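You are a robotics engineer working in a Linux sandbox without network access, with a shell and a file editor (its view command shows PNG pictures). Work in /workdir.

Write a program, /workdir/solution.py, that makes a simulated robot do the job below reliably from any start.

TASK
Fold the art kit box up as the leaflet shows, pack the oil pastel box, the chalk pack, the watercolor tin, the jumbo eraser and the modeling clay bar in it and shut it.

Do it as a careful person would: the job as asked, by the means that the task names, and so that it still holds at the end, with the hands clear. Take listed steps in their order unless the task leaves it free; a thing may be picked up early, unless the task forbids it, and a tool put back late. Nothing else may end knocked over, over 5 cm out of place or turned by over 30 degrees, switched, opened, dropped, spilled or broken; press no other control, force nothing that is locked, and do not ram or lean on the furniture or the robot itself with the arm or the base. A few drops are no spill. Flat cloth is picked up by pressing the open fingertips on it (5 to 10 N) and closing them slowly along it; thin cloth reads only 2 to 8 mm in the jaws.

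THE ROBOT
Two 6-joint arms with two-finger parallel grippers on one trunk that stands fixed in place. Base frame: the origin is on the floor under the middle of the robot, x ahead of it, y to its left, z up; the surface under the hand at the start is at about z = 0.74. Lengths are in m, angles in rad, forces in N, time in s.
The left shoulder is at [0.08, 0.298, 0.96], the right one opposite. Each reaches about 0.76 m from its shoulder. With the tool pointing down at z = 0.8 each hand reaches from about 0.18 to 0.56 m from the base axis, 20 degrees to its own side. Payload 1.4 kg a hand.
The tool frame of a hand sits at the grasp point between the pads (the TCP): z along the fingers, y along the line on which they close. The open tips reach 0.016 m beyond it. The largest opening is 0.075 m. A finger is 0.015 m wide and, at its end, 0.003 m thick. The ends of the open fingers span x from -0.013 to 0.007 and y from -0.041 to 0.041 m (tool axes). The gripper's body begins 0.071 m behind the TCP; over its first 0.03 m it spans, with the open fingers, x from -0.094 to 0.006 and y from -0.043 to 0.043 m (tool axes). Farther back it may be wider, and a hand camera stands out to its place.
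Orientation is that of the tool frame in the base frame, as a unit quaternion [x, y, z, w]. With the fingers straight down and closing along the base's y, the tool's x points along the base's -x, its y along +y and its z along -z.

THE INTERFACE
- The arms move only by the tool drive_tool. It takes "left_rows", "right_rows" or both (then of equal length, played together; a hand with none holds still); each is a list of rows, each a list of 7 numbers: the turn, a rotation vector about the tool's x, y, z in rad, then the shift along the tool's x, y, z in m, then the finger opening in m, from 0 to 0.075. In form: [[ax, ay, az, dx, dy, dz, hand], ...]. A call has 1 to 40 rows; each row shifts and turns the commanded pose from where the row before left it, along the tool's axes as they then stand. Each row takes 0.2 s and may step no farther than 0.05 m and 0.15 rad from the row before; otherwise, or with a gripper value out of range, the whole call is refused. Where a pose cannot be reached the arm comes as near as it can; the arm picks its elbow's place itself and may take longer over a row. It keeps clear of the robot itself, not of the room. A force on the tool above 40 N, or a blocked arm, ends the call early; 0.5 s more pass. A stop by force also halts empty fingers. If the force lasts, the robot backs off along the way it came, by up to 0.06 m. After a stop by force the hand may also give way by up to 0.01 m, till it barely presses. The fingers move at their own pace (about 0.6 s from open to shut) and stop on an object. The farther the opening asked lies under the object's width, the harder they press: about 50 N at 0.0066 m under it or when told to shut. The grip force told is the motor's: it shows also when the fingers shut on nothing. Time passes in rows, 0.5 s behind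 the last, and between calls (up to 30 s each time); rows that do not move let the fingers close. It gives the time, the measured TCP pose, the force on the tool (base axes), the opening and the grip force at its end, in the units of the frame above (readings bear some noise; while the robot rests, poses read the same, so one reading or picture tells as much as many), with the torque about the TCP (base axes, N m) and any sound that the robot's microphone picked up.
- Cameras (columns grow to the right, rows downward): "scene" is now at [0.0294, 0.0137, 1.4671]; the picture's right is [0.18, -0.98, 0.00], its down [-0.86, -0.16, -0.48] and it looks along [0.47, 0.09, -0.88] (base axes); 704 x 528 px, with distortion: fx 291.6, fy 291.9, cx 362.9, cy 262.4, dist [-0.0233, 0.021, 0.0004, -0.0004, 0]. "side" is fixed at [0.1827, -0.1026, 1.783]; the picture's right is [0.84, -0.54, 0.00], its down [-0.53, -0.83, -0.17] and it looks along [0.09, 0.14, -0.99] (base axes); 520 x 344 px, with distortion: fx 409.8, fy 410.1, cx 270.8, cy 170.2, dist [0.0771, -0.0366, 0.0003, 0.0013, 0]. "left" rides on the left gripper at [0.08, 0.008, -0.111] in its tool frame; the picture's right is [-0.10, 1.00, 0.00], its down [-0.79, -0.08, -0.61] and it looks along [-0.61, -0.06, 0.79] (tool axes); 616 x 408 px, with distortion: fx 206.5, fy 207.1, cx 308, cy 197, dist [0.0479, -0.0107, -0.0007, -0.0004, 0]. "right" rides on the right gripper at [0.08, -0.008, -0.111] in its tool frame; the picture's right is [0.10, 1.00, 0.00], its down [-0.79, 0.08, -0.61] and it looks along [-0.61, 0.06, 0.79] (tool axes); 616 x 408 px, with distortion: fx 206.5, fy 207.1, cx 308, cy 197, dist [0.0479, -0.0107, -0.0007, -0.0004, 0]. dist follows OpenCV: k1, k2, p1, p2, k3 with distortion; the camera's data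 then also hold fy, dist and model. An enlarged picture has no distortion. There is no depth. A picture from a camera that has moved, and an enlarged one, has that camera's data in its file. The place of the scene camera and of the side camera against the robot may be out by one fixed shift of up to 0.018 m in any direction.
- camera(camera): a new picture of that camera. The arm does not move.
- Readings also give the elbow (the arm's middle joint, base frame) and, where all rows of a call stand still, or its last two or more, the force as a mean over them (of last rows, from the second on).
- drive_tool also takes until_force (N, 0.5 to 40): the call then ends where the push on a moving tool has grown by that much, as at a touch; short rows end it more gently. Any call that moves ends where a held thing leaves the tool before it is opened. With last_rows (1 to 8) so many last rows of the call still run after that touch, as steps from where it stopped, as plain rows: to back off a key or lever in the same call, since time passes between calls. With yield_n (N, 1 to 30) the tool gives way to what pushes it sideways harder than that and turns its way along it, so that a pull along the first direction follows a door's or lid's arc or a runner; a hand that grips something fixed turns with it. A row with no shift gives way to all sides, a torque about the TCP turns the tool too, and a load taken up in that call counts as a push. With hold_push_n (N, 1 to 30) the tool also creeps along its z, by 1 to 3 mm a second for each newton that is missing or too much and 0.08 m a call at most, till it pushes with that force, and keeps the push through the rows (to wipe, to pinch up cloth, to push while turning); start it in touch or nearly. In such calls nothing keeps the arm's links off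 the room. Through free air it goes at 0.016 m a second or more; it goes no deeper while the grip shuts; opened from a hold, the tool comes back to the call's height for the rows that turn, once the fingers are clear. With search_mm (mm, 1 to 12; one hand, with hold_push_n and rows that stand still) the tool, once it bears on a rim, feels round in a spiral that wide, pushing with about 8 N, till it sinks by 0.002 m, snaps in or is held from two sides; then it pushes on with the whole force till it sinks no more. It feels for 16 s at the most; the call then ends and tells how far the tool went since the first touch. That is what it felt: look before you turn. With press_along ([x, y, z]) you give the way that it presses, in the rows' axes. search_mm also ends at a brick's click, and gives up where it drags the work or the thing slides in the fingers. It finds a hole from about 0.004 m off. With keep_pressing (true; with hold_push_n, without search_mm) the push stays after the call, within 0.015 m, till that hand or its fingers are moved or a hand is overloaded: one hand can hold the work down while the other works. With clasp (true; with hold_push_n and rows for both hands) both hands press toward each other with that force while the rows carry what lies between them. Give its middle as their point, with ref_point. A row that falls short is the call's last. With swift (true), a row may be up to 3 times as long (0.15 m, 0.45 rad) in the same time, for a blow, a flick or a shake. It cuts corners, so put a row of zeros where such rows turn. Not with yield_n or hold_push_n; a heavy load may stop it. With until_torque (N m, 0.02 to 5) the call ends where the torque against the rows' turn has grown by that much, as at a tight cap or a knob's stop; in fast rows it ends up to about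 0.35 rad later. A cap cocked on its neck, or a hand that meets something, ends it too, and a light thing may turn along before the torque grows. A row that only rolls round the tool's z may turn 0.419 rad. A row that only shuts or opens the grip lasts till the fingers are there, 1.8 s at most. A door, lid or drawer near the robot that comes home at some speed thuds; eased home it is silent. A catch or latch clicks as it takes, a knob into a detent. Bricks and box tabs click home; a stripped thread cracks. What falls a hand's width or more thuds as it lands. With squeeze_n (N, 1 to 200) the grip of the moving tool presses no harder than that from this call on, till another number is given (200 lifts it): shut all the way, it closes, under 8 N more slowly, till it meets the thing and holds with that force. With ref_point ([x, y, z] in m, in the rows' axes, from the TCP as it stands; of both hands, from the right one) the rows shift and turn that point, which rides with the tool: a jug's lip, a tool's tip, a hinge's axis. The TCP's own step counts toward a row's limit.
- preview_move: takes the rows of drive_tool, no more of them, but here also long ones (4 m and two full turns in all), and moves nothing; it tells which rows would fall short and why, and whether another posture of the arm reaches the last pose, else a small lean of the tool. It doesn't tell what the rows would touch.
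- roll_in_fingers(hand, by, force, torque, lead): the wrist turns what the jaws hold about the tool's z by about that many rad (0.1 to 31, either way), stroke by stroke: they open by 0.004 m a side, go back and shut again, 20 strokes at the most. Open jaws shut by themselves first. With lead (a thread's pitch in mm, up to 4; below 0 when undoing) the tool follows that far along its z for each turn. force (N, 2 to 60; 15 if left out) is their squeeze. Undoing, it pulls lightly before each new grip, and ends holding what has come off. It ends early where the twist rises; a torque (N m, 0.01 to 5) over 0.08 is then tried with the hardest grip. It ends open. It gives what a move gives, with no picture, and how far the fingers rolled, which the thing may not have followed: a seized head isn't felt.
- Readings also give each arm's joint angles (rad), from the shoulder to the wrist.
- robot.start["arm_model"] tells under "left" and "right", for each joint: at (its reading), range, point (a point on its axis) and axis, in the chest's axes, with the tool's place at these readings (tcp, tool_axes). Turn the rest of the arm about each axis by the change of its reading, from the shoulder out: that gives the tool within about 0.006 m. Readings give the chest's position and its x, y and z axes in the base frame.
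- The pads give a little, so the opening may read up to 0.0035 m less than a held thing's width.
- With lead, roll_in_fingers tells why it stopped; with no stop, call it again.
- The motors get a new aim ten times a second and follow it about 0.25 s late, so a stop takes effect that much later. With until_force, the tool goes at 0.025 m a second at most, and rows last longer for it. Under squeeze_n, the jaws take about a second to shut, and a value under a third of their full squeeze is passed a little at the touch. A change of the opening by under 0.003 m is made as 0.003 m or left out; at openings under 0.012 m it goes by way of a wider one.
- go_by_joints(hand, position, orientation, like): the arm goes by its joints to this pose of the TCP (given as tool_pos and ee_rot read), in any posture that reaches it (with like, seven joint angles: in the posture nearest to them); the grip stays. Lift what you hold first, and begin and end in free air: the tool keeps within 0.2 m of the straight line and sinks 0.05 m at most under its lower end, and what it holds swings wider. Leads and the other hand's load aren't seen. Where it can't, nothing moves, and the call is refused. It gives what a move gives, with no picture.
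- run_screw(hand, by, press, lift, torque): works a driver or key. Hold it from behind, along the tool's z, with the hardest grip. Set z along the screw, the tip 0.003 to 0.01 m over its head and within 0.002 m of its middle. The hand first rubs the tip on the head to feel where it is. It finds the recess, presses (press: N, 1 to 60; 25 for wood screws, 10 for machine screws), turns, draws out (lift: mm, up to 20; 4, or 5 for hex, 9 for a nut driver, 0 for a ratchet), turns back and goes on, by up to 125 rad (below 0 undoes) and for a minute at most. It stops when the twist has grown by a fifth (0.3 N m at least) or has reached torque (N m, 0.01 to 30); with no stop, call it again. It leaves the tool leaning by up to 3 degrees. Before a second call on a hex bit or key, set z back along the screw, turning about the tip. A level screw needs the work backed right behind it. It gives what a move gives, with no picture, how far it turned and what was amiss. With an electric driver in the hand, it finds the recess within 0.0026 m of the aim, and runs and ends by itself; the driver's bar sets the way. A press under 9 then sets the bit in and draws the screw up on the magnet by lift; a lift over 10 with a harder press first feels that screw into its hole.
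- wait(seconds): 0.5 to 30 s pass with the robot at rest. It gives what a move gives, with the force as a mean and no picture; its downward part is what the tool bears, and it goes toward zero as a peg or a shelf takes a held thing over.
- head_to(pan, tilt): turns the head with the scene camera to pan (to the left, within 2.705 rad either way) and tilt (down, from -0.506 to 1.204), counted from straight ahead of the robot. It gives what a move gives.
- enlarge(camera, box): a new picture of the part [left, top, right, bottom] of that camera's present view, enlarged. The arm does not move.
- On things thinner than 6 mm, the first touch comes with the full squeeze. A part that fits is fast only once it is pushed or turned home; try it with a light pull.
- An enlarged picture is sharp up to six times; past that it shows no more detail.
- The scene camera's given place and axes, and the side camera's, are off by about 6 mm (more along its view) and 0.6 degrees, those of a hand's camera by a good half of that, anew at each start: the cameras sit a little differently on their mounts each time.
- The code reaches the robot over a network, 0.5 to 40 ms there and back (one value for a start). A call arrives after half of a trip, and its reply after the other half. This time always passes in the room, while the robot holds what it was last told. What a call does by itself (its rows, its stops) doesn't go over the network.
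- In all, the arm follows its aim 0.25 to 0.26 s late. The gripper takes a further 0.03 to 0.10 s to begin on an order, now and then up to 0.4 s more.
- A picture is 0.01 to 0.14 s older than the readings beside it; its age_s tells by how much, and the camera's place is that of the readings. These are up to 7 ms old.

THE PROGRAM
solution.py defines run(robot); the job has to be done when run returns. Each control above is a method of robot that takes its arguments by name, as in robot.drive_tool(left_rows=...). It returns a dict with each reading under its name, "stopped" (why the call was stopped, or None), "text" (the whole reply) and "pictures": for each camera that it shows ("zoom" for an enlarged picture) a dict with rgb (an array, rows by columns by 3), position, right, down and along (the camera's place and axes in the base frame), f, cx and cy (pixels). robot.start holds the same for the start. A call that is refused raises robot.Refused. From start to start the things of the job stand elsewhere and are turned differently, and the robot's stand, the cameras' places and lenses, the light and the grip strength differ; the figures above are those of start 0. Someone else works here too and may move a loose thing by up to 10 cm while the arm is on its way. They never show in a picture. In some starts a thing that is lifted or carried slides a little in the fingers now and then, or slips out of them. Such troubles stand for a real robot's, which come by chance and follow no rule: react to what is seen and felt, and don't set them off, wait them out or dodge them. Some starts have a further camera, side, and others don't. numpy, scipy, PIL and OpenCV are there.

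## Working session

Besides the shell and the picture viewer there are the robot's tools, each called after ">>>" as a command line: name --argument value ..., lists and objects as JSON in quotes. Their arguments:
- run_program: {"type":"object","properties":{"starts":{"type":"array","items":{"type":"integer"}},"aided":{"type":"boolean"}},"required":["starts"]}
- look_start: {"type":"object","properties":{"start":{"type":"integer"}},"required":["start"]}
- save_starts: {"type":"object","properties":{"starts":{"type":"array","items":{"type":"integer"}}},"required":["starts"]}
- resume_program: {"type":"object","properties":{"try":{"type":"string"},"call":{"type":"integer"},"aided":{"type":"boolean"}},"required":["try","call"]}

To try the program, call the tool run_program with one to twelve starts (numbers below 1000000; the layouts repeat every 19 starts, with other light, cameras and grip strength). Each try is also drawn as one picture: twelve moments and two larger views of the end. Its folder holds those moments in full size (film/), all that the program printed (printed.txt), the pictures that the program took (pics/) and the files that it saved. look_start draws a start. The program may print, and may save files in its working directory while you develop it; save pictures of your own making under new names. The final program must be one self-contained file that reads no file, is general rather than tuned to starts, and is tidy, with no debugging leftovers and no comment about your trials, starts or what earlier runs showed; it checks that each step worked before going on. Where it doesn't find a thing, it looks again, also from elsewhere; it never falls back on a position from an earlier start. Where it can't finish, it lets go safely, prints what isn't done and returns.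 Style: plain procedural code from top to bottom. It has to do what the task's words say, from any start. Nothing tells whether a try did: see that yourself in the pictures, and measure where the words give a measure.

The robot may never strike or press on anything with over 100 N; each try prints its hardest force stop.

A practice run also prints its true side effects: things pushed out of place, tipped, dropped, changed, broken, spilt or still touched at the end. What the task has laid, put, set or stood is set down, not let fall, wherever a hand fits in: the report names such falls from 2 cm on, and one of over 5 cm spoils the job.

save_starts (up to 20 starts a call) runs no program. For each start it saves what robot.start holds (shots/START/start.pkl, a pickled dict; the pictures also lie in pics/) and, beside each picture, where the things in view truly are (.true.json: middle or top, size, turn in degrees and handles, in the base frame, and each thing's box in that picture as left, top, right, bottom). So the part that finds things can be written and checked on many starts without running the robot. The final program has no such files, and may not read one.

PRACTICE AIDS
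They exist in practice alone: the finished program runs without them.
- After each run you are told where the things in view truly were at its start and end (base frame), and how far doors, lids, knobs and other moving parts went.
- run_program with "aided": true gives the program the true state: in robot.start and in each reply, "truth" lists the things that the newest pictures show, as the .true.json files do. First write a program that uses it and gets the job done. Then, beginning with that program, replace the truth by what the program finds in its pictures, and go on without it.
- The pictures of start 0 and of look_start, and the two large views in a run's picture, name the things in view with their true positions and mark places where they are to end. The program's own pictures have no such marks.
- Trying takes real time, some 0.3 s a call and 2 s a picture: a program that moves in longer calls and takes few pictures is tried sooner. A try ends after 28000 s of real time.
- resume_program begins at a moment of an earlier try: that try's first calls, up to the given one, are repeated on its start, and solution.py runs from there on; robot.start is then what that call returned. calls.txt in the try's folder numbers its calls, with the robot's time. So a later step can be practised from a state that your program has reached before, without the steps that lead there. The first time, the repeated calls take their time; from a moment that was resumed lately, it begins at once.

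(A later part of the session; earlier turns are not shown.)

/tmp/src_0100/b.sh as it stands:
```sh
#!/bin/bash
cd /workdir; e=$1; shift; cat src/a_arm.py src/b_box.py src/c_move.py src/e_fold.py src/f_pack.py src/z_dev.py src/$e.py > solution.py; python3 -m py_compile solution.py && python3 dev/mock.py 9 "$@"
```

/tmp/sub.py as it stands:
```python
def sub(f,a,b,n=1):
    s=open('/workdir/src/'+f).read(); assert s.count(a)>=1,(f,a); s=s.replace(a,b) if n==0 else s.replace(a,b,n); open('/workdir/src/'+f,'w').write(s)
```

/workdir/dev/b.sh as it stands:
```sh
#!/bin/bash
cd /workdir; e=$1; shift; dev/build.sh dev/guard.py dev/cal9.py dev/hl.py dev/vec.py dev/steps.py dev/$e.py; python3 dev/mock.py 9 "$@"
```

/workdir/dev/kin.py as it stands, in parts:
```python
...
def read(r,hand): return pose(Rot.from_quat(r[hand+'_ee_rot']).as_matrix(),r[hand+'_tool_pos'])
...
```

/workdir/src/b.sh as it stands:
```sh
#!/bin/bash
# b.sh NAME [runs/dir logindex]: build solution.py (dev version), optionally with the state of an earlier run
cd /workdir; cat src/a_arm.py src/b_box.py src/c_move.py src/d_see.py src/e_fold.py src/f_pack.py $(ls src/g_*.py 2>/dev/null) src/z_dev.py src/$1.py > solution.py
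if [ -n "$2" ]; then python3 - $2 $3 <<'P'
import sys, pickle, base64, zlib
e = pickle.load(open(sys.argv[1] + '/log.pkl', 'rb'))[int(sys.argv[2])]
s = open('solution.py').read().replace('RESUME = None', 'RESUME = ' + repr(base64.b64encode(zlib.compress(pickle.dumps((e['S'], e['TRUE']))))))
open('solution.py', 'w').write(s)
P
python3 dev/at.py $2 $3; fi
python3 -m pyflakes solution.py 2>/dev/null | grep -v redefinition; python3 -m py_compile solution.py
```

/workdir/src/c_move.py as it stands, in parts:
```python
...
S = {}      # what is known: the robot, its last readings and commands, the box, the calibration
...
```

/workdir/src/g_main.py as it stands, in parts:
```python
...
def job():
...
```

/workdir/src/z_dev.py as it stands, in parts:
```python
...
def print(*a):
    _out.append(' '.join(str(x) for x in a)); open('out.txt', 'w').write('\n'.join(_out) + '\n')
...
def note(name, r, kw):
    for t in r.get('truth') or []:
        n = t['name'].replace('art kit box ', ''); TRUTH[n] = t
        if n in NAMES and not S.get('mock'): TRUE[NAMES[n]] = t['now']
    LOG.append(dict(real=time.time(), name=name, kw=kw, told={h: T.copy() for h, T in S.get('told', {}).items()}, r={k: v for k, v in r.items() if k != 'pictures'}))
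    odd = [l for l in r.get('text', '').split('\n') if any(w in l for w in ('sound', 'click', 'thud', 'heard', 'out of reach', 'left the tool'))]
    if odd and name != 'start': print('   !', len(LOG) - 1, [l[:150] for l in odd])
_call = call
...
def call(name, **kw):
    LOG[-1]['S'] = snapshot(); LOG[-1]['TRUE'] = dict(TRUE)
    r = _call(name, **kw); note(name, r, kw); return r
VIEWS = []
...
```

```bash
cd /workdir; for d in $(ls -d runs/10[3-9]* runs/11[0-4]*); do echo $d; grep -v '^box\|^{' $d/out.txt | cut -c1-230; ls -l --time-style=full-iso $d/out.txt | cut -c40-60; done
```

```text
runs/103_start0
calibrated t 96.3 scene [-0.4  0.5  0.4  0.6 -9.3  1.4] leaflet [ 0.617 -0.067] 0.44 -10
found 47 {'chalk': '[430 293]err [6 -0] -1', 'clay': '[242 244]err [6 2] -2', 'jumbo': '[295 266]err [5 -0] -1', 'pastel': '[508 296]err [5 -1] -2', 'watercolor': '[361 267]err [6 -0] -1'} missing set()
look 0 @51 m0.91 0.415 -0.032 -36  | err [0 0] 0.1
real 2440 227
end t 110.2
 09:11:07.282270799 +
runs/103_start1
calibrated t 99.7 scene [  0.2  -0.    0.5  -7.7 -10.2 -11.8] leaflet [ 0.643 -0.209] 0.44 4
found 48 {'pastel': '[515 103]err [2 -2] 0', 'chalk': '[441 130]err [2 -3] -1', 'watercolor': '[367 133]err [2 -2] -1', 'clay': '[247 157]err [1 -2] 0', 'jumbo': '[306 157]err [1 -2] -2'} missing set()
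look 0 @52 m0.98 0.349 -0.219 17  | err [1 0] 0.1
real 2499 234
end t 114.5
 09:12:12.852992800 +
runs/103_start11
calibrated t 190.6 scene [ -0.1   0.9  -0.2  -5.7 -10.7 -17.9] leaflet [ 0.627 -0.233] 0.43 4
found 90 {'clay': '[510 135]err [3 -4] -1', 'watercolor': '[389 146]err [4 -2] -2', 'pastel': '[240 159]err [5 -0] -1', 'jumbo': '[451 129]err [3 -2] -2', 'chalk': '[316 140]err [4 -1] -1'} missing set()
look 0 @94 m0.99 0.385 -0.214 -11  | err [0 0] 0.0
real 2439 381
end t 205.0
 09:13:39.516494745 +
runs/103_start13
calibrated t 97.2 scene [ -0.3  -0.1  -0.3   7.1  10.6 -21.4] leaflet [ 0.736 -0.021] 0.66 -2
found 47 {'jumbo': '[371 208]err [-2 -2] 0', 'chalk': '[506 190]err [-2 -1] 0', 'clay': '[312 204]err [-2 -2] 0', 'watercolor': '[432 188]err [-2 -1] 1', 'pastel': '[581 168]err [-3 -0] 1'} missing set()
look 0 @51 m0.99 0.462 -0.141 -21  | err [0 1] -0.1
real 2562 222
end t 111.8
 09:13:03.840236791 +
runs/103_start14
calibrated t 95.6 scene [-0.3  0.7  2.   3.8 -1.7 -3.3] leaflet [ 0.663 -0.141] 0.44 6
found 47 {'watercolor': '[478 229]err [11 -2] -2', 'jumbo': '[411 237]err [9 -2] -2', 'chalk': '[550 243]err [11 -6] -2', 'clay': '[356 223]err [11 1] -2', 'pastel': '[628 234]err [11 -9] -2'} missing set()
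look 0 @51 m1.00 0.412 -0.057 -9  | err [0 0] 0.1
real 2499 231
end t 110.2
 09:12:09.682996609 +
runs/103_start16
calibrated t 94.6 scene [ -0.    0.4   0.3  -3.4 -19.   -2.7] leaflet [ 0.611 -0.067] 0.44 0
found 47 {'clay': '[254 315]err [3 -1] -2', 'watercolor': '[373 291]err [3 -1] -1', 'jumbo': '[312 315]err [2 -1] 1', 'pastel': '[521 261]err [3 -2] -1', 'chalk': '[447 288]err [3 -2] -1'} missing set()
look 0 @52 m0.86 0.355 -0.016 -31  | err [0 0] 0.1
real 2498 241
end t 109.2
 09:12:18.860355032 +
runs/103_start17
calibrated t 98.6 scene [  0.1   0.4   0.7   0.3 -18.   -5.1] leaflet [ 0.663 -0.231] 0.44 6
found 47 {'pastel': '[564 146]err [5 -5] -2', 'jumbo': '[349 136]err [5 -2] -1', 'clay': '[293 118]err [5 -1] -2', 'watercolor': '[415 131]err [6 -2] -1', 'chalk': '[486 150]err [6 -4] -2'} missing set()
look 0 @51 m0.99 0.384 -0.219 -4  | err [0 1] 0.1
real 2440 228
end t 112.8
 09:11:08.243196301 +
runs/103_start2
calibrated t 95.2 scene [  0.2   0.1   0.8   5.4 -11.8 -19.4] leaflet [ 0.681 -0.018] 0.77 0
found 47 {'pastel': '[536 155]err [1 -1] -1', 'clay': '[265 151]err [3 -0] -1', 'jumbo': '[321 164]err [1 -0] 0', 'chalk': '[459 166]err [2 -1] 0', 'watercolor': '[385 153]err [1 -0] 0'} missing set()
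look 0 @51 m0.98 0.443 -0.142 -28  | err [0 1] 0.0
real 2439 221
end t 109.3
 09:11:00.771414367 +
runs/103_start3
calibrated t 100.8 scene [ -0.1   0.2  -0.  -14.6   5.8 -25.5] leaflet [0.708 0.052] 0.69 -2
found 47 {'pastel': '[345 246]err [1 -3] 0', 'jumbo': '[528 356]err [-1 -3] 1', 'chalk': '[416 280]err [1 -2] 0', 'watercolor': '[469 330]err [-0 -3] 0', 'clay': '[568 398]err [-2 -3] -1'} missing set()
look 0 @51 m0.98 0.458 -0.104 -14  | err [0 1] 0.0
real 2562 226
end t 115.5
 09:13:07.925623068 +
runs/103_start5
calibrated t 100.5 scene [-0.1  0.4  0.6  0.1 -3.1 -5.8] leaflet [ 0.648 -0.18 ] 0.44 2
found 47 {'watercolor': '[388 169]err [2 -1] 0', 'pastel': '[535 195]err [0 -2] 0', 'chalk': '[457 194]err [1 -1] 0', 'jumbo': '[322 169]err [1 -2] 0', 'clay': '[268 148]err [2 -1] -1'} missing set()
look 0 @51 m0.99 0.382 -0.119 14  | err [1 1] 0.0
real 2498 227
end t 115.2
 09:12:04.957083181 +
runs/103_start7
calibrated t 92.3 scene [ 0.2 -0.6 -1.1 -0.6 -0.6 -8.9] leaflet [ 0.577 -0.038] 0.46 -6
found 47 {'clay': '[238 252]err [0 -3] 0', 'jumbo': '[294 264]err [-2 -3] -1', 'chalk': '[431 265]err [-2 -1] 1', 'pastel': '[509 254]err [-2 -0] 0', 'watercolor': '[359 253]err [-1 -1] 0'} missing set()
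look 0 @51 m1.00 0.370 -0.046 2  | err [1 0] -0.0
real 2561 219
end t 106.7
 09:13:00.584802575 +
runs/103_start8
calibrated t 96.1 scene [-0.1  0.4 -0.2  3.6  3.4  0.7] leaflet [0.694 0.013] 0.66 0
found 47 {'watercolor': '[423 235]err [3 -2] 0', 'chalk': '[493 258]err [3 -3] 0', 'jumbo': '[358 236]err [3 -2] 0', 'pastel': '[571 259]err [2 -3] -1', 'clay': '[303 215]err [3 -1] 0'} missing set()
look 0 @51 m0.99 0.415 -0.117 -10  | err [0 1] -0.0
real 2559 226
end t 110.9
 09:13:05.167293572 +ls: cannot access 'runs/11[0-4]*': No such file or directory
```

```bash
cd /workdir; python3 - <<'P'
exec(open('/tmp/sub.py').read())
sub('z_dev.py','''    r = _call(name, **kw); note(name, r, kw); return r''','''    if S['reading']['time'] > LIMIT: raise SystemError('time cap')
    r = _call(name, **kw); note(name, r, kw); return r
LIMIT = 1420''')
P
cat > src/x8.py <<'P'
CRUTCH = 0
def main():
    global LIMIT
    job()
    LIMIT = 9999
    call('wait', seconds=10); call('camera', camera='scene'); print('DONE')
P
src/b.sh x8; cp -r src bak/src_0920
```

```text
(no output)
```

>>> run_program --starts '[42,29,31,34,37,28,19,20,22,33,35,25]' --aided true

```text
start 42: the program ran to its end; ended at 1182 s after 783 calls; force stops 0; side effects: none; picture: runs/104_start42/film.png
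truly, at the start (base frame, m): art kit box middle [0.318, -0.24, 0.741], turned -176.0 degrees; oil pastel box middle [0.188, 0.151, 0.754], turned 99.0 degrees; art kit box inside top [0.318, -0.241, 0.743], turned -176.0 degrees; chalk pack middle [0.267, 0.148, 0.755], turned 95.0 degrees; watercolor tin middle [0.338, 0.168, 0.753], turned 99.0 degrees; jumbo eraser middle [0.403, 0.164, 0.754], turned 95.0 degrees; modeling clay bar middle [0.459, 0.183, 0.755], turned 99.0 degrees; supplies mat middle [0.317, 0.16, 0.742], turned 97.0 degrees; art kit box front wall middle [0.309, -0.122, 0.741], turned to -0.0 degrees (shut 90.0, open 0.0); art kit box wall top middle [0.307, -0.092, 0.741], turned to -0.0 degrees (shut 90.0, open 0.0); art kit box inner wall middle [0.305, -0.063, 0.741], turned to -0.0 degrees (shut 90.0, open 0.0); art kit box right front ear middle [0.172, -0.133, 0.741], turned to -0.0 degrees (shut 90.0, open 0.0); art kit box left front ear middle [0.447, -0.112, 0.741], turned to -0.0 degrees (shut 90.0, open 0.0); art kit box right side middle [0.18, -0.25, 0.741], turned to 0.0 degrees (shut 90.0, open 0.0); art kit box left side middle [0.456, -0.229, 0.741], turned to 0.0 degrees (shut 90.0, open 0.0); green school t-shirt middle [0.628, 0.144, 0.772], its own corners (two of the hem, then the upper outer ends) [[0.549, 0.14, 0.741], [0.621, 0.148, 0.741], [0.677, 0.046, 0.741], [0.573, 0.221, 0.741]], the middle of its top edge [0.712, 0.121, 0.745], 20% lying open
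truly, at the end (base frame, m): art kit box middle [0.416, -0.086, 0.741], turned 152.0 degrees; oil pastel box middle [0.188, 0.15, 0.754], turned 99.0 degrees; art kit box inside top [0.415, -0.087, 0.743], turned 152.0 degrees; chalk pack middle [0.444, -0.113, 0.753], turned 151.0 degrees; watercolor tin middle [0.47, -0.068, 0.751], turned 151.0 degrees; jumbo eraser middle [0.391, -0.02, 0.752], turned 152.0 degrees; modeling clay bar middle [0.413, -0.151, 0.753], turned 151.0 degrees; art kit box lid flap middle [0.27, -0.357, 0.836], turned to 53.3 degrees (shut 90.0, open 0.0); art kit box left lid wing middle [0.405, -0.328, 0.8], turned to 94.9 degrees (shut 90.0, open 0.0); supplies mat middle [0.317, 0.16, 0.742], turned 97.0 degrees; art kit box lid middle [0.31, -0.283, 0.78], turned to 19.1 degrees (shut 90.0, open 0.0); art kit box right lid wing middle [0.221, -0.229, 0.8], turned to 97.7 degrees (shut 90.0, open 0.0); art kit box right front ear middle [0.385, 0.031, 0.769], turned to 89.6 degrees (shut 90.0, open 0.0); art kit box wall top middle [0.458, -0.008, 0.795], turned to 83.4 degrees (shut 90.0, open 0.0); art kit box left back ear middle [0.446, -0.206, 0.769], turned to 82.6 degrees (shut 90.0, open 0.0); art kit box front wall middle [0.46, -0.005, 0.768], turned to 89.5 degrees (shut 90.0, open 0.0)
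truly, parts that move: art kit box front wall turns from 90 (shut) to 0 (open) degrees: -0 at the start, -0.1 to 90.5 on the way, 89.5 at the end; art kit box wall top turns from 90 (shut) to 0 (open) degrees: -0 at the start, -0 to 92.6 on the way, 83.4 at the end; art kit box inner wall turns from 90 (shut) to 0 (open) degrees: -0 at the start, -1.6 to 110.5 on the way, 95.8 at the end; art kit box right front ear turns from 90 (shut) to 0 (open) degrees: -0 at the start, -77.8 to 158.5 on the way, 89.6 at the end; art kit box left front ear turns from 90 (shut) to 0 (open) degrees: -0 at the start, -76.9 to 157.1 on the way, 89.6 at the end; art kit box right side turns from 90 (shut) to 0 (open) degrees: 0 at the start, 0 to 160.8 on the way, 88.9 at the end; art kit box left side turns from 90 (shut) to 0 (open) degrees: 0 at the start, 0 to 160.5 on the way, 89 at the end; art kit box lid turns from 90 (shut) to 0 (open) degrees: 0 at the start, -0.1 to 26.6 on the way, 19.1 at the end

start 29: the program ran to its end; ended at 462 s after 298 calls; force stops 0; side effects: none; picture: runs/104_start29/film.png
truly, at the start (base frame, m): art kit box middle [0.347, -0.227, 0.741], turned 155.0 degrees; oil pastel box middle [0.243, 0.096, 0.754], turned 93.0 degrees; art kit box inside top [0.346, -0.229, 0.743], turned 155.0 degrees; chalk pack middle [0.321, 0.084, 0.755], turned 89.0 degrees; watercolor tin middle [0.394, 0.097, 0.753], turned 93.0 degrees; jumbo eraser middle [0.458, 0.086, 0.754], turned 89.0 degrees; modeling clay bar middle [0.516, 0.098, 0.755], turned 93.0 degrees; art kit box right front ear middle [0.273, -0.062, 0.741], turned to -0.0 degrees (shut 90.0, open 0.0); art kit box front wall middle [0.398, -0.12, 0.741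], turned to -0.0 degrees (shut 90.0, open 0.0); art kit box right side middle [0.222, -0.168, 0.741], turned to 0.0 degrees (shut 90.0, open 0.0); art kit box wall top middle [0.41, -0.093, 0.741], turned to -0.0 degrees (shut 90.0, open 0.0); art kit box inner wall middle [0.423, -0.067, 0.741], turned to -0.0 degrees (shut 90.0, open 0.0); art kit box right back ear middle [0.172, -0.274, 0.741], turned to 0.0 degrees (shut 90.0, open 0.0); art kit box back wall middle [0.296, -0.334, 0.741], turned to -0.0 degrees (shut 90.0, open 0.0); art kit box left front ear middle [0.522, -0.18, 0.741], turned to -0.0 degrees (shut 90.0, open 0.0); supplies mat middle [0.373, 0.091, 0.742], turned 91.0 degrees
truly, at the end (base frame, m): art kit box middle [0.337, -0.225, 0.741], turned 173.0 degrees; oil pastel box middle [0.243, 0.096, 0.754], turned 93.0 degrees; art kit box inside top [0.336, -0.227, 0.743], turned 173.0 degrees; chalk pack middle [0.321, 0.084, 0.755], turned 89.0 degrees; watercolor tin middle [0.394, 0.097, 0.753], turned 93.0 degrees; jumbo eraser middle [0.458, 0.086, 0.754], turned 89.0 degrees; modeling clay bar middle [0.516, 0.098, 0.755], turned 93.0 degrees; art kit box lid middle [0.31, -0.455, 0.742], turned to -0.0 degrees (shut 90.0, open 0.0); art kit box lid flap middle [0.297, -0.563, 0.742], turned to 0.0 degrees (shut 90.0, open 0.0); art kit box left lid wing middle [0.436, -0.473, 0.742], turned to 0.1 degrees (shut 90.0, open 0.0); art kit box right lid wing middle [0.182, -0.443, 0.742], turned to 0.1 degrees (shut 90.0, open 0.0); art kit box back wall middle [0.323, -0.343, 0.742], turned to 0.0 degrees (shut 90.0, open 0.0); art kit box right back ear middle [0.196, -0.322, 0.768], turned to -33.9 degrees (shut 90.0, open 0.0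); supplies mat middle [0.373, 0.091, 0.742], turned 91.0 degrees; art kit box left back ear middle [0.46, -0.358, 0.742], turned to 0.2 degrees (shut 90.0, open 0.0); art kit box right side middle [0.226, -0.212, 0.768], turned to 89.5 degrees (shut 90.0, open 0.0)
truly, parts that move: art kit box right front ear turns from 90 (shut) to 0 (open) degrees: -0 at the start, -58.7 to -0 on the way, -31.5 at the end; art kit box front wall turns from 90 (shut) to 0 (open) degrees: -0 at the start, -0 to 0.8 on the way, 0.8 at the end; art kit box right side turns from 90 (shut) to 0 (open) degrees: 0 at the start, 0 to 156.2 on the way, 89.5 at the end; art kit box wall top turns from 90 (shut) to 0 (open) degrees: -0 at the start, -0 to -0 on the way, -0 at the end; art kit box inner wall turns from 90 (shut) to 0 (open) degrees: -0 at the start, -0 to -0 on the way, -0 at the end; art kit box right back ear turns from 90 (shut) to 0 (open) degrees: 0 at the start, -63.2 to 0.1 on the way, -33.9 at the end; art kit box back wall turns from 90 (shut) to 0 (open) degrees: -0 at the start, -0 to 0.1 on the way, 0 at the end; art kit box left front ear turns from 90 (shut) to 0 (open) degrees: -0 at the start, -0 to 0.2 on the way, 0.2 at the end

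start 31: the program ran to its end; ended at 457 s after 296 calls; force stops 0; side effects: none; picture: runs/104_start31/film.png
truly, at the start (base frame, m): art kit box middle [0.463, -0.25, 0.741], turned 179.0 degrees; oil pastel box middle [0.58, 0.148, 0.754], turned -88.0 degrees; art kit box inside top [0.463, -0.252, 0.743], turned 179.0 degrees; chalk pack middle [0.501, 0.16, 0.755], turned -92.0 degrees; watercolor tin middle [0.429, 0.147, 0.753], turned -88.0 degrees; jumbo eraser middle [0.364, 0.159, 0.754], turned -92.0 degrees; modeling clay bar middle [0.307, 0.146, 0.755], turned -88.0 degrees; art kit box right front ear middle [0.326, -0.131, 0.741], turned to -0.0 degrees (shut 90.0, open 0.0); art kit box right side middle [0.325, -0.248, 0.741], turned to 0.0 degrees (shut 90.0, open 0.0); art kit box wall top middle [0.465, -0.102, 0.741], turned to -0.0 degrees (shut 90.0, open 0.0); art kit box front wall middle [0.464, -0.132, 0.741], turned to -0.0 degrees (shut 90.0, open 0.0); art kit box inner wall middle [0.465, -0.072, 0.741], turned to -0.0 degrees (shut 90.0, open 0.0); supplies mat middle [0.449, 0.153, 0.742], turned -90.0 degrees; art kit box right back ear middle [0.324, -0.366, 0.741], turned to 0.0 degrees (shut 90.0, open 0.0); art kit box left front ear middle [0.602, -0.134, 0.741], turned to -0.0 degrees (shut 90.0, open 0.0); art kit box back wall middle [0.462, -0.368, 0.741], turned to -0.0 degrees (shut 90.0, open 0.0)
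truly, at the end (base frame, m): art kit box middle [0.383, -0.172, 0.742], turned 171.0 degrees; oil pastel box middle [0.58, 0.148, 0.754], turned -88.0 degrees; art kit box inside top [0.383, -0.174, 0.743], turned 171.0 degrees; chalk pack middle [0.501, 0.16, 0.755], turned -92.0 degrees; watercolor tin middle [0.429, 0.147, 0.753], turned -88.0 degrees; jumbo eraser middle [0.364, 0.159, 0.754], turned -92.0 degrees; modeling clay bar middle [0.307, 0.146, 0.755], turned -88.0 degrees; art kit box lid flap middle [0.329, -0.508, 0.742], turned to 0.0 degrees (shut 90.0, open 0.0); art kit box lid middle [0.346, -0.401, 0.741], turned to 0.0 degrees (shut 90.0, open 0.0); art kit box left lid wing middle [0.472, -0.425, 0.742], turned to 0.1 degrees (shut 90.0, open 0.0); art kit box right lid wing middle [0.22, -0.384, 0.742], turned to 0.0 degrees (shut 90.0, open 0.0); supplies mat middle [0.449, 0.153, 0.742], turned -90.0 degrees; art kit box back wall middle [0.364, -0.289, 0.742], turned to -0.0 degrees (shut 90.0, open 0.0); art kit box right back ear middle [0.246, -0.268, 0.768], turned to -13.3 degrees (shut 90.0, open 0.0); art kit box left back ear middle [0.501, -0.31, 0.742], turned to 0.2 degrees (shut 90.0, open 0.0); art kit box inner wall middle [0.412, 0.003, 0.742], turned to -0.0 degrees (shut 90.0, open 0.0)
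truly, parts that move: art kit box right front ear turns from 90 (shut) to 0 (open) degrees: -0 at the start, -30.5 to -0 on the way, -13.3 at the end; art kit box right side turns from 90 (shut) to 0 (open) degrees: 0 at the start, 0 to 147.6 on the way, 86.7 at the end; art kit box wall top turns from 90 (shut) to 0 (open) degrees: -0 at the start, -0 to -0 on the way, -0 at the end; art kit box front wall turns from 90 (shut) to 0 (open) degrees: -0 at the start, -0 to 0.9 on the way, 0.2 at the end; art kit box inner wall turns from 90 (shut) to 0 (open) degrees: -0 at the start, -0 to -0 on the way, -0 at the end; art kit box right back ear turns from 90 (shut) to 0 (open) degrees: 0 at the start, -30.5 to 0 on the way, -13.3 at the end; art kit box left front ear turns from 90 (shut) to 0 (open) degrees: -0 at the start, -0 to 0.3 on the way, 0.3 at the end; art kit box back wall turns from 90 (shut) to 0 (open) degrees: -0 at the start, -0.1 to 0.1 on the way, -0 at the end

start 34: the program ran to its end; ended at 446 s after 274 calls; force stops 0; side effects: none; picture: runs/104_start34/film.png
truly, at the start (base frame, m): art kit box middle [0.485, -0.25, 0.741], turned 165.0 degrees; oil pastel box middle [0.617, 0.118, 0.754], turned -87.0 degrees; art kit box inside top [0.485, -0.252, 0.743], turned 165.0 degrees; chalk pack middle [0.539, 0.129, 0.755], turned -91.0 degrees; watercolor tin middle [0.466, 0.117, 0.753], turned -87.0 degrees; jumbo eraser middle [0.402, 0.128, 0.754], turned -91.0 degrees; modeling clay bar middle [0.344, 0.115, 0.755], turned -87.0 degrees; art kit box right side middle [0.352, -0.216, 0.741], turned to 0.0 degrees (shut 90.0, open 0.0); art kit box right front ear middle [0.381, -0.102, 0.741], turned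 to -0.0 degrees (shut 90.0, open 0.0); art kit box right back ear middle [0.322, -0.329, 0.741], turned to 0.0 degrees (shut 90.0, open 0.0); art kit box front wall middle [0.515, -0.136, 0.741], turned to -0.0 degrees (shut 90.0, open 0.0); art kit box wall top middle [0.523, -0.107, 0.741], turned to -0.0 degrees (shut 90.0, open 0.0); art kit box inner wall middle [0.53, -0.079, 0.741], turned to -0.0 degrees (shut 90.0, open 0.0); art kit box back wall middle [0.455, -0.365, 0.741], turned to -0.0 degrees (shut 90.0, open 0.0); supplies mat middle [0.487, 0.123, 0.742], turned -89.0 degrees; art kit box right lid wing middle [0.302, -0.445, 0.741], turned to 0.0 degrees (shut 90.0, open 0.0)
truly, at the end (base frame, m): art kit box middle [0.408, -0.189, 0.742], turned 174.0 degrees; oil pastel box middle [0.61, 0.124, 0.754], turned -93.0 degrees; art kit box inside top [0.408, -0.191, 0.743], turned 174.0 degrees; chalk pack middle [0.533, 0.143, 0.755], turned -97.0 degrees; watercolor tin middle [0.46, 0.137, 0.753], turned -93.0 degrees; jumbo eraser middle [0.397, 0.154, 0.754], turned -97.0 degrees; modeling clay bar middle [0.338, 0.146, 0.755], turned -93.0 degrees; art kit box lid flap middle [0.375, -0.527, 0.742], turned to 0.2 degrees (shut 90.0, open 0.0); art kit box right lid wing middle [0.258, -0.41, 0.742], turned to 0.1 degrees (shut 90.0, open 0.0); art kit box lid middle [0.386, -0.419, 0.741], turned to 0.1 degrees (shut 90.0, open 0.0); art kit box right back ear middle [0.272, -0.29, 0.768], turned to -29.3 degrees (shut 90.0, open 0.0); art kit box left lid wing middle [0.512, -0.435, 0.742], turned to 0.1 degrees (shut 90.0, open 0.0); supplies mat middle [0.481, 0.142, 0.742], turned -95.0 degrees; art kit box back wall middle [0.397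, -0.307, 0.742], turned to -0.1 degrees (shut 90.0, open 0.0); art kit box left back ear middle [0.534, -0.319, 0.742], turned to 0.1 degrees (shut 90.0, open 0.0); art kit box right side middle [0.297, -0.178, 0.768], turned to 89.9 degrees (shut 90.0, open 0.0)
truly, parts that move: art kit box right side turns from 90 (shut) to 0 (open) degrees: 0 at the start, 0 to 154 on the way, 89.9 at the end; art kit box right front ear turns from 90 (shut) to 0 (open) degrees: -0 at the start, -50.7 to -0 on the way, -25.9 at the end; art kit box right back ear turns from 90 (shut) to 0 (open) degrees: 0 at the start, -55.8 to 0.1 on the way, -29.3 at the end; art kit box front wall turns from 90 (shut) to 0 (open) degrees: -0 at the start, -0 to 0.6 on the way, 0.6 at the end; art kit box wall top turns from 90 (shut) to 0 (open) degrees: -0 at the start, -0 to 0.4 on the way, 0.4 at the end; art kit box inner wall turns from 90 (shut) to 0 (open) degrees: -0 at the start, -0 to 0.2 on the way, 0.2 at the end; art kit box back wall turns from 90 (shut) to 0 (open) degrees: -0 at the start, -0.2 to 0.1 on the way, -0.1 at the end; art kit box right lid wing turns from 90 (shut) to 0 (open) degrees: 0 at the start, 0 to 0.1 on the way, 0.1 at the end

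start 37: the program ran to its end; ended at 460 s after 284 calls; force stops 0; side effects: none; picture: runs/104_start37/film.png
truly, at the start (base frame, m): art kit box middle [0.488, -0.094, 0.741], turned 153.0 degrees; oil pastel box middle [0.667, 0.253, 0.754], turned -80.0 degrees; art kit box inside top [0.488, -0.095, 0.743], turned 153.0 degrees; chalk pack middle [0.588, 0.254, 0.755], turned -84.0 degrees; watercolor tin middle [0.517, 0.233, 0.753], turned -80.0 degrees; jumbo eraser middle [0.452, 0.236, 0.754], turned -84.0 degrees; modeling clay bar middle [0.396, 0.216, 0.755], turned -80.0 degrees; art kit box right back ear middle [0.312, -0.137, 0.741], turned to 0.0 degrees (shut 90.0, open 0.0); art kit box right side middle [0.365, -0.032, 0.741], turned to 0.0 degrees (shut 90.0, open 0.0); art kit box right lid wing middle [0.269, -0.247, 0.741], turned to 0.0 degrees (shut 90.0, open 0.0); art kit box right front ear middle [0.417, 0.073, 0.741], turned to -0.0 degrees (shut 90.0, open 0.0); art kit box back wall middle [0.436, -0.2, 0.741], turned to -0.0 degrees (shut 90.0, open 0.0); supplies mat middle [0.537, 0.241, 0.742], turned -82.0 degrees; art kit box lid middle [0.385, -0.301, 0.741], turned to -0.0 degrees (shut 90.0, open 0.0); art kit box front wall middle [0.541, 0.012, 0.741], turned to -0.0 degrees (shut 90.0, open 0.0); art kit box inner wall middle [0.568, 0.065, 0.741], turned to -0.0 degrees (shut 90.0, open 0.0)
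truly, at the end (base frame, m): art kit box middle [0.383, -0.12, 0.742], turned 179.0 degrees; oil pastel box middle [0.667, 0.253, 0.754], turned -80.0 degrees; art kit box inside top [0.383, -0.122, 0.743], turned 179.0 degrees; chalk pack middle [0.588, 0.254, 0.755], turned -84.0 degrees; watercolor tin middle [0.517, 0.233, 0.753], turned -80.0 degrees; jumbo eraser middle [0.452, 0.236, 0.754], turned -84.0 degrees; modeling clay bar middle [0.396, 0.216, 0.755], turned -80.0 degrees; art kit box lid flap middle [0.379, -0.46, 0.742], turned to 0.0 degrees (shut 90.0, open 0.0); art kit box lid middle [0.38, -0.352, 0.741], turned to 0.0 degrees (shut 90.0, open 0.0); art kit box right lid wing middle [0.252, -0.354, 0.741], turned to -0.0 degrees (shut 90.0, open 0.0); supplies mat middle [0.537, 0.241, 0.742], turned -82.0 degrees; art kit box left lid wing middle [0.508, -0.356, 0.742], turned to 0.1 degrees (shut 90.0, open 0.0); art kit box inner wall middle [0.384, 0.057, 0.742], turned to 0.0 degrees (shut 90.0, open 0.0); art kit box right back ear middle [0.252, -0.229, 0.769], turned to -42.0 degrees (shut 90.0, open 0.0); art kit box back wall middle [0.381, -0.239, 0.742], turned to -0.0 degrees (shut 90.0, open 0.0); art kit box wall top middle [0.384, 0.028, 0.742], turned to 0.0 degrees (shut 90.0, open 0.0)
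truly, parts that move: art kit box right back ear turns from 90 (shut) to 0 (open) degrees: 0 at the start, -77.3 to 0 on the way, -42 at the end; art kit box right side turns from 90 (shut) to 0 (open) degrees: 0 at the start, 0 to 160.7 on the way, 92.6 at the end; art kit box right lid wing turns from 90 (shut) to 0 (open) degrees: 0 at the start, 0 to 0 on the way, -0 at the end; art kit box right front ear turns from 90 (shut) to 0 (open) degrees: -0 at the start, -77.4 to -0 on the way, -42.3 at the end; art kit box back wall turns from 90 (shut) to 0 (open) degrees: -0 at the start, -0.3 to 0.1 on the way, -0 at the end; art kit box lid turns from 90 (shut) to 0 (open) degrees: -0 at the start, -0.1 to 0.2 on the way, 0 at the end; art kit box front wall turns from 90 (shut) to 0 (open) degrees: -0 at the start, -0 to 0.7 on the way, 0.2 at the end; art kit box inner wall turns from 90 (shut) to 0 (open) degrees: -0 at the start, -0 to -0 on the way, 0 at the end

start 28: the program ran to its end; ended at 1430 s after 875 calls; force stops 0; side effects: none; picture: runs/104_start28/film.png
truly, at the start (base frame, m): art kit box middle [0.394, -0.123, 0.741], turned 172.0 degrees; oil pastel box middle [0.494, 0.243, 0.754], turned -76.0 degrees; art kit box inside top [0.394, -0.125, 0.743], turned 172.0 degrees; chalk pack middle [0.416, 0.239, 0.755], turned -80.0 degrees; watercolor tin middle [0.347, 0.213, 0.753], turned -76.0 degrees; jumbo eraser middle [0.281, 0.212, 0.754], turned -80.0 degrees; modeling clay bar middle [0.227, 0.188, 0.755], turned -76.0 degrees; art kit box right side middle [0.257, -0.105, 0.741], turned to 0.0 degrees (shut 90.0, open 0.0); art kit box right front ear middle [0.273, 0.012, 0.741], turned to -0.0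 degrees (shut 90.0, open 0.0); art kit box front wall middle [0.41, -0.006, 0.741], turned to -0.0 degrees (shut 90.0, open 0.0); art kit box wall top middle [0.414, 0.024, 0.741], turned to -0.0 degrees (shut 90.0, open 0.0); art kit box inner wall middle [0.418, 0.053, 0.741], turned to -0.0 degrees (shut 90.0, open 0.0); art kit box right back ear middle [0.242, -0.221, 0.741], turned to 0.0 degrees (shut 90.0, open 0.0); art kit box back wall middle [0.378, -0.24, 0.741], turned to -0.0 degrees (shut 90.0, open 0.0); supplies mat middle [0.366, 0.223, 0.742], turned -78.0 degrees; art kit box left side middle [0.531, -0.141, 0.741], turned to 0.0 degrees (shut 90.0, open 0.0)
truly, at the end (base frame, m): art kit box middle [0.337, -0.343, 0.741], turned -137.0 degrees; oil pastel box middle [0.494, 0.243, 0.754], turned -76.0 degrees; art kit box inside top [0.338, -0.344, 0.743], turned -137.0 degrees; chalk pack middle [0.416, 0.239, 0.755], turned -80.0 degrees; watercolor tin middle [0.347, 0.213, 0.753], turned -76.0 degrees; jumbo eraser middle [0.281, 0.212, 0.754], turned -80.0 degrees; modeling clay bar middle [0.227, 0.188, 0.755], turned -76.0 degrees; art kit box lid flap middle [0.503, -0.522, 0.935], turned to 0.9 degrees (shut 90.0, open 0.0); art kit box right lid wing middle [0.376, -0.536, 0.86], turned to 103.5 degrees (shut 90.0, open 0.0); art kit box lid middle [0.461, -0.477, 0.846], turned to 16.2 degrees (shut 90.0, open 0.0); art kit box left lid wing middle [0.527, -0.395, 0.86], turned to 97.3 degrees (shut 90.0, open 0.0); art kit box right back ear middle [0.338, -0.466, 0.769], turned to 84.8 degrees (shut 90.0, open 0.0); art kit box back wall middle [0.413, -0.426, 0.758], turned to 38.9 degrees (shut 90.0, open 0.0); art kit box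 right side middle [0.255, -0.419, 0.768], turned to 88.8 degrees (shut 90.0, open 0.0); art kit box left back ear middle [0.458, -0.353, 0.768], turned to 86.4 degrees (shut 90.0, open 0.0)
truly, parts that move: art kit box right side turns from 90 (shut) to 0 (open) degrees: 0 at the start, 0 to 159.8 on the way, 88.8 at the end; art kit box right front ear turns from 90 (shut) to 0 (open) degrees: -0 at the start, -74.7 to 160.3 on the way, 89.6 at the end; art kit box front wall turns from 90 (shut) to 0 (open) degrees: -0 at the start, -0 to 90.6 on the way, 89.6 at the end; art kit box wall top turns from 90 (shut) to 0 (open) degrees: -0 at the start, -0 to 94 on the way, 78.1 at the end; art kit box inner wall turns from 90 (shut) to 0 (open) degrees: -0 at the start, -0 to 111.2 on the way, 100.9 at the end; art kit box right back ear turns from 90 (shut) to 0 (open) degrees: 0 at the start, -74.7 to 161.6 on the way, 84.8 at the end; art kit box back wall turns from 90 (shut) to 0 (open) degrees: -0 at the start, -1.3 to 90.5 on the way, 38.9 at the end; art kit box left side turns from 90 (shut) to 0 (open) degrees: 0 at the start, 0 to 160.2 on the way, 90.1 at the end

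start 19: the program ran to its end; ended at 498 s after 294 calls; force stops 0; side effects: none; picture: runs/104_start19/film.png
truly, at the start (base frame, m): art kit box middle [0.408, -0.028, 0.741], turned 144.0 degrees; oil pastel box middle [0.496, 0.301, 0.754], turned -76.0 degrees; art kit box inside top [0.407, -0.03, 0.743], turned 144.0 degrees; chalk pack middle [0.417, 0.297, 0.755], turned -80.0 degrees; watercolor tin middle [0.348, 0.271, 0.753], turned -76.0 degrees; jumbo eraser middle [0.283, 0.27, 0.754], turned -80.0 degrees; modeling clay bar middle [0.229, 0.246, 0.755], turned -76.0 degrees; art kit box right side middle [0.296, 0.052, 0.741], turned to 0.0 degrees (shut 90.0, open 0.0); art kit box right back ear middle [0.228, -0.044, 0.741], turned to 0.0 degrees (shut 90.0, open 0.0); supplies mat middle [0.367, 0.281, 0.742], turned -78.0 degrees; art kit box back wall middle [0.34, -0.125, 0.741], turned to -0.0 degrees (shut 90.0, open 0.0); art kit box right front ear middle [0.364, 0.148, 0.741], turned to -0.0 degrees (shut 90.0, open 0.0); art kit box right lid wing middle [0.168, -0.145, 0.741], turned to 0.0 degrees (shut 90.0, open 0.0); art kit box front wall middle [0.477, 0.068, 0.741], turned to -0.0 degrees (shut 90.0, open 0.0); art kit box lid middle [0.274, -0.216, 0.741], turned to 0.0 degrees (shut 90.0, open 0.0); art kit box wall top middle [0.494, 0.092, 0.741], turned to -0.0 degrees (shut 90.0, open 0.0)
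truly, at the end (base frame, m): art kit box middle [0.397, -0.119, 0.741], turned 169.0 degrees; oil pastel box middle [0.496, 0.301, 0.754], turned -76.0 degrees; art kit box inside top [0.397, -0.121, 0.743], turned 169.0 degrees; chalk pack middle [0.417, 0.297, 0.755], turned -80.0 degrees; watercolor tin middle [0.348, 0.271, 0.753], turned -76.0 degrees; jumbo eraser middle [0.283, 0.27, 0.754], turned -80.0 degrees; modeling clay bar middle [0.229, 0.246, 0.755], turned -76.0 degrees; art kit box lid flap middle [0.332, -0.453, 0.742], turned to 0.0 degrees (shut 90.0, open 0.0); supplies mat middle [0.367, 0.281, 0.742], turned -78.0 degrees; art kit box lid middle [0.353, -0.346, 0.742], turned to -0.1 degrees (shut 90.0, open 0.0); art kit box left lid wing middle [0.478, -0.374, 0.742], turned to 0.1 degrees (shut 90.0, open 0.0); art kit box right lid wing middle [0.227, -0.325, 0.742], turned to 0.1 degrees (shut 90.0, open 0.0); art kit box back wall middle [0.375, -0.235, 0.742], turned to 0.1 degrees (shut 90.0, open 0.0); art kit box inner wall middle [0.431, 0.055, 0.742], turned to -0.0 degrees (shut 90.0, open 0.0); art kit box left back ear middle [0.505, -0.252, 0.768], turned to -42.4 degrees (shut 90.0, open 0.0); art kit box right front ear middle [0.284, 0.022, 0.742], turned to 0.2 degrees (shut 90.0, open 0.0)
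truly, parts that move: art kit box right side turns from 90 (shut) to 0 (open) degrees: 0 at the start, 0 to 1.5 on the way, 1.5 at the end; art kit box right back ear turns from 90 (shut) to 0 (open) degrees: 0 at the start, 0 to 0.1 on the way, 0.1 at the end; art kit box back wall turns from 90 (shut) to 0 (open) degrees: -0 at the start, -0.3 to 0.1 on the way, 0.1 at the end; art kit box right front ear turns from 90 (shut) to 0 (open) degrees: -0 at the start, -0 to 0.2 on the way, 0.2 at the end; art kit box right lid wing turns from 90 (shut) to 0 (open) degrees: 0 at the start, 0 to 0.1 on the way, 0.1 at the end; art kit box front wall turns from 90 (shut) to 0 (open) degrees: -0 at the start, -0 to 0.2 on the way, 0.1 at the end; art kit box lid turns from 90 (shut) to 0 (open) degrees: 0 at the start, -0.1 to 0.2 on the way, -0.1 at the end; art kit box wall top turns from 90 (shut) to 0 (open) degrees: -0 at the start, -0 to -0 on the way, -0 at the end

start 20: the program ran to its end; ended at 70 s after 52 calls; force stops 0; side effects: none; picture: runs/104_start20/film.png
truly, at the start (base frame, m): art kit box middle [0.348, -0.222, 0.741], turned -163.0 degrees; oil pastel box middle [0.513, 0.103, 0.754], turned -99.0 degrees; art kit box inside top [0.349, -0.223, 0.743], turned -163.0 degrees; chalk pack middle [0.439, 0.13, 0.755], turned -103.0 degrees; watercolor tin middle [0.365, 0.133, 0.753], turned -99.0 degrees; jumbo eraser middle [0.305, 0.157, 0.754], turned -103.0 degrees; modeling clay bar middle [0.246, 0.157, 0.755], turned -99.0 degrees; art kit box front wall middle [0.313, -0.109, 0.741], turned to -0.0 degrees (shut 90.0, open 0.0); art kit box wall top middle [0.304, -0.08, 0.741], turned to -0.0 degrees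 (shut 90.0, open 0.0); art kit box inner wall middle [0.295, -0.052, 0.741], turned to -0.0 degrees (shut 90.0, open 0.0); art kit box right front ear middle [0.181, -0.151, 0.741], turned to -0.0 degrees (shut 90.0, open 0.0); art kit box left front ear middle [0.445, -0.068, 0.741], turned to -0.0 degrees (shut 90.0, open 0.0); art kit box right side middle [0.216, -0.263, 0.741], turned to 0.0 degrees (shut 90.0, open 0.0); art kit box left side middle [0.48, -0.18, 0.741], turned to 0.0 degrees (shut 90.0, open 0.0); art kit box back wall middle [0.384, -0.334, 0.741], turned to -0.0 degrees (shut 90.0, open 0.0); supplies mat middle [0.387, 0.135, 0.742], turned -101.0 degrees
truly, at the end (base frame, m): art kit box middle [0.348, -0.222, 0.741], turned -163.0 degrees; oil pastel box middle [0.513, 0.103, 0.754], turned -99.0 degrees; art kit box inside top [0.349, -0.223, 0.743], turned -163.0 degrees; chalk pack middle [0.439, 0.13, 0.755], turned -103.0 degrees; watercolor tin middle [0.365, 0.133, 0.753], turned -99.0 degrees; jumbo eraser middle [0.305, 0.157, 0.754], turned -103.0 degrees; modeling clay bar middle [0.246, 0.157, 0.755], turned -99.0 degrees; art kit box right lid wing middle [0.297, -0.484, 0.741], turned to 0.0 degrees (shut 90.0, open 0.0); art kit box right back ear middle [0.252, -0.375, 0.741], turned to 0.0 degrees (shut 90.0, open 0.0); art kit box lid middle [0.418, -0.442, 0.741], turned to 0.0 degrees (shut 90.0, open 0.0); art kit box back wall middle [0.384, -0.334, 0.741], turned to -0.0 degrees (shut 90.0, open 0.0); art kit box lid flap middle [0.45, -0.546, 0.741], turned to 0.0 degrees (shut 90.0, open 0.0); art kit box right side middle [0.216, -0.263, 0.741], turned to 0.0 degrees (shut 90.0, open 0.0); art kit box left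 lid wing middle [0.541, -0.407, 0.741], turned to 0.0 degrees (shut 90.0, open 0.0); art kit box left back ear middle [0.515, -0.292, 0.741], turned to 0.0 degrees (shut 90.0, open 0.0); supplies mat middle [0.387, 0.135, 0.742], turned -101.0 degrees
truly, parts that move: art kit box front wall turns from 90 (shut) to 0 (open) degrees: -0 at the start, -0 to -0 on the way, -0 at the end; art kit box wall top turns from 90 (shut) to 0 (open) degrees: -0 at the start, -0 to -0 on the way, -0 at the end; art kit box inner wall turns from 90 (shut) to 0 (open) degrees: -0 at the start, -0 to -0 on the way, -0 at the end; art kit box right front ear turns from 90 (shut) to 0 (open) degrees: -0 at the start, -0 to -0 on the way, -0 at the end; art kit box left front ear turns from 90 (shut) to 0 (open) degrees: -0 at the start, -0 to -0 on the way, -0 at the end; art kit box right side turns from 90 (shut) to 0 (open) degrees: 0 at the start, 0 to 0 on the way, 0 at the end; art kit box left side turns from 90 (shut) to 0 (open) degrees: 0 at the start, 0 to 0 on the way, 0 at the end; art kit box back wall turns from 90 (shut) to 0 (open) degrees: -0 at the start, -0 to -0 on the way, -0 at the end

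start 22: the program ran to its end; ended at 1431 s after 843 calls; force stops 1, the hardest at 40 N; side effects: art box front is still touched; modeling clay bar was let fall 4 cm into its place; picture: runs/104_start22/film.png
truly, at the start (base frame, m): art kit box middle [0.478, -0.107, 0.741], turned 166.0 degrees; oil pastel box middle [0.364, 0.246, 0.754], turned 126.0 degrees; art kit box inside top [0.478, -0.109, 0.743], turned 166.0 degrees; chalk pack middle [0.435, 0.279, 0.755], turned 122.0 degrees; watercolor tin middle [0.489, 0.33, 0.753], turned 126.0 degrees; jumbo eraser middle [0.549, 0.356, 0.754], turned 122.0 degrees; modeling clay bar middle [0.59, 0.398, 0.755], turned 126.0 degrees; art kit box right side middle [0.344, -0.074, 0.741], turned to 0.0 degrees (shut 90.0, open 0.0); art kit box right front ear middle [0.372, 0.04, 0.741], turned to -0.0 degrees (shut 90.0, open 0.0); art kit box right back ear middle [0.316, -0.188, 0.741], turned to 0.0 degrees (shut 90.0, open 0.0); art kit box front wall middle [0.506, 0.008, 0.741], turned to -0.0 degrees (shut 90.0, open 0.0); art kit box back wall middle [0.45, -0.222, 0.741], turned to -0.0 degrees (shut 90.0, open 0.0); art kit box wall top middle [0.513, 0.037, 0.741], turned to -0.0 degrees (shut 90.0, open 0.0); art kit box right lid wing middle [0.298, -0.305, 0.741], turned to 0.0 degrees (shut 90.0, open 0.0); art kit box inner wall middle [0.52, 0.065, 0.741], turned to -0.0 degrees (shut 90.0, open 0.0); art kit box lid middle [0.423, -0.332, 0.741], turned to 0.0 degrees (shut 90.0, open 0.0)
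truly, at the end (base frame, m): art kit box middle [0.413, -0.246, 0.741], turned 154.0 degrees; oil pastel box middle [0.403, -0.087, 0.749], turned 67.0 degrees; art kit box inside top [0.412, -0.248, 0.743], turned 154.0 degrees; chalk pack middle [0.442, -0.268, 0.753], turned 154.0 degrees; watercolor tin middle [0.484, -0.224, 0.751], turned 154.0 degrees; jumbo eraser middle [0.454, -0.014, 0.749], turned 158.0 degrees; modeling clay bar middle [0.516, -0.155, 0.75], turned 133.0 degrees; art kit box left front ear middle [0.526, -0.203, 0.768], turned to 89.6 degrees (shut 90.0, open 0.0); art kit box wall top middle [0.452, -0.167, 0.795], turned to 81.6 degrees (shut 90.0, open 0.0); art kit box front wall middle [0.453, -0.164, 0.768], turned to 89.5 degrees (shut 90.0, open 0.0); art kit box inner wall middle [0.45, -0.17, 0.769], turned to 97.5 degrees (shut 90.0, open 0.0); art kit box right front ear middle [0.378, -0.131, 0.768], turned to 89.6 degrees (shut 90.0, open 0.0); art kit box left side middle [0.514, -0.295, 0.768], turned to 89.5 degrees (shut 90.0, open 0.0); art kit box right side middle [0.313, -0.198, 0.768], turned to 90.5 degrees (shut 90.0, open 0.0); art kit box left back ear middle [0.448, -0.365, 0.768], turned to 83.7 degrees (shut 90.0, open 0.0); art kit box right back ear middle [0.301, -0.289, 0.768], turned to 91.4 degrees (shut 90.0, open 0.0)
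truly, parts that move: art kit box right side turns from 90 (shut) to 0 (open) degrees: 0 at the start, 0 to 160.4 on the way, 90.5 at the end; art kit box right front ear turns from 90 (shut) to 0 (open) degrees: -0 at the start, -76.4 to 159.9 on the way, 89.6 at the end; art kit box right back ear turns from 90 (shut) to 0 (open) degrees: 0 at the start, -76.4 to 169.5 on the way, 91.4 at the end; art kit box front wall turns from 90 (shut) to 0 (open) degrees: -0 at the start, -0.1 to 90.5 on the way, 89.5 at the end; art kit box back wall turns from 90 (shut) to 0 (open) degrees: -0 at the start, -0.2 to 90.5 on the way, 10.6 at the end; art kit box wall top turns from 90 (shut) to 0 (open) degrees: -0 at the start, -0 to 101.5 on the way, 81.6 at the end; art kit box right lid wing turns from 90 (shut) to 0 (open) degrees: 0 at the start, 0 to 172 on the way, 97.3 at the end; art kit box inner wall turns from 90 (shut) to 0 (open) degrees: -0 at the start, -1.6 to 111.5 on the way, 97.5 at the end

start 33: the program ran to its end; ended at 488 s after 312 calls; force stops 1, the hardest at 40 N; side effects: none; picture: runs/104_start33/film.png
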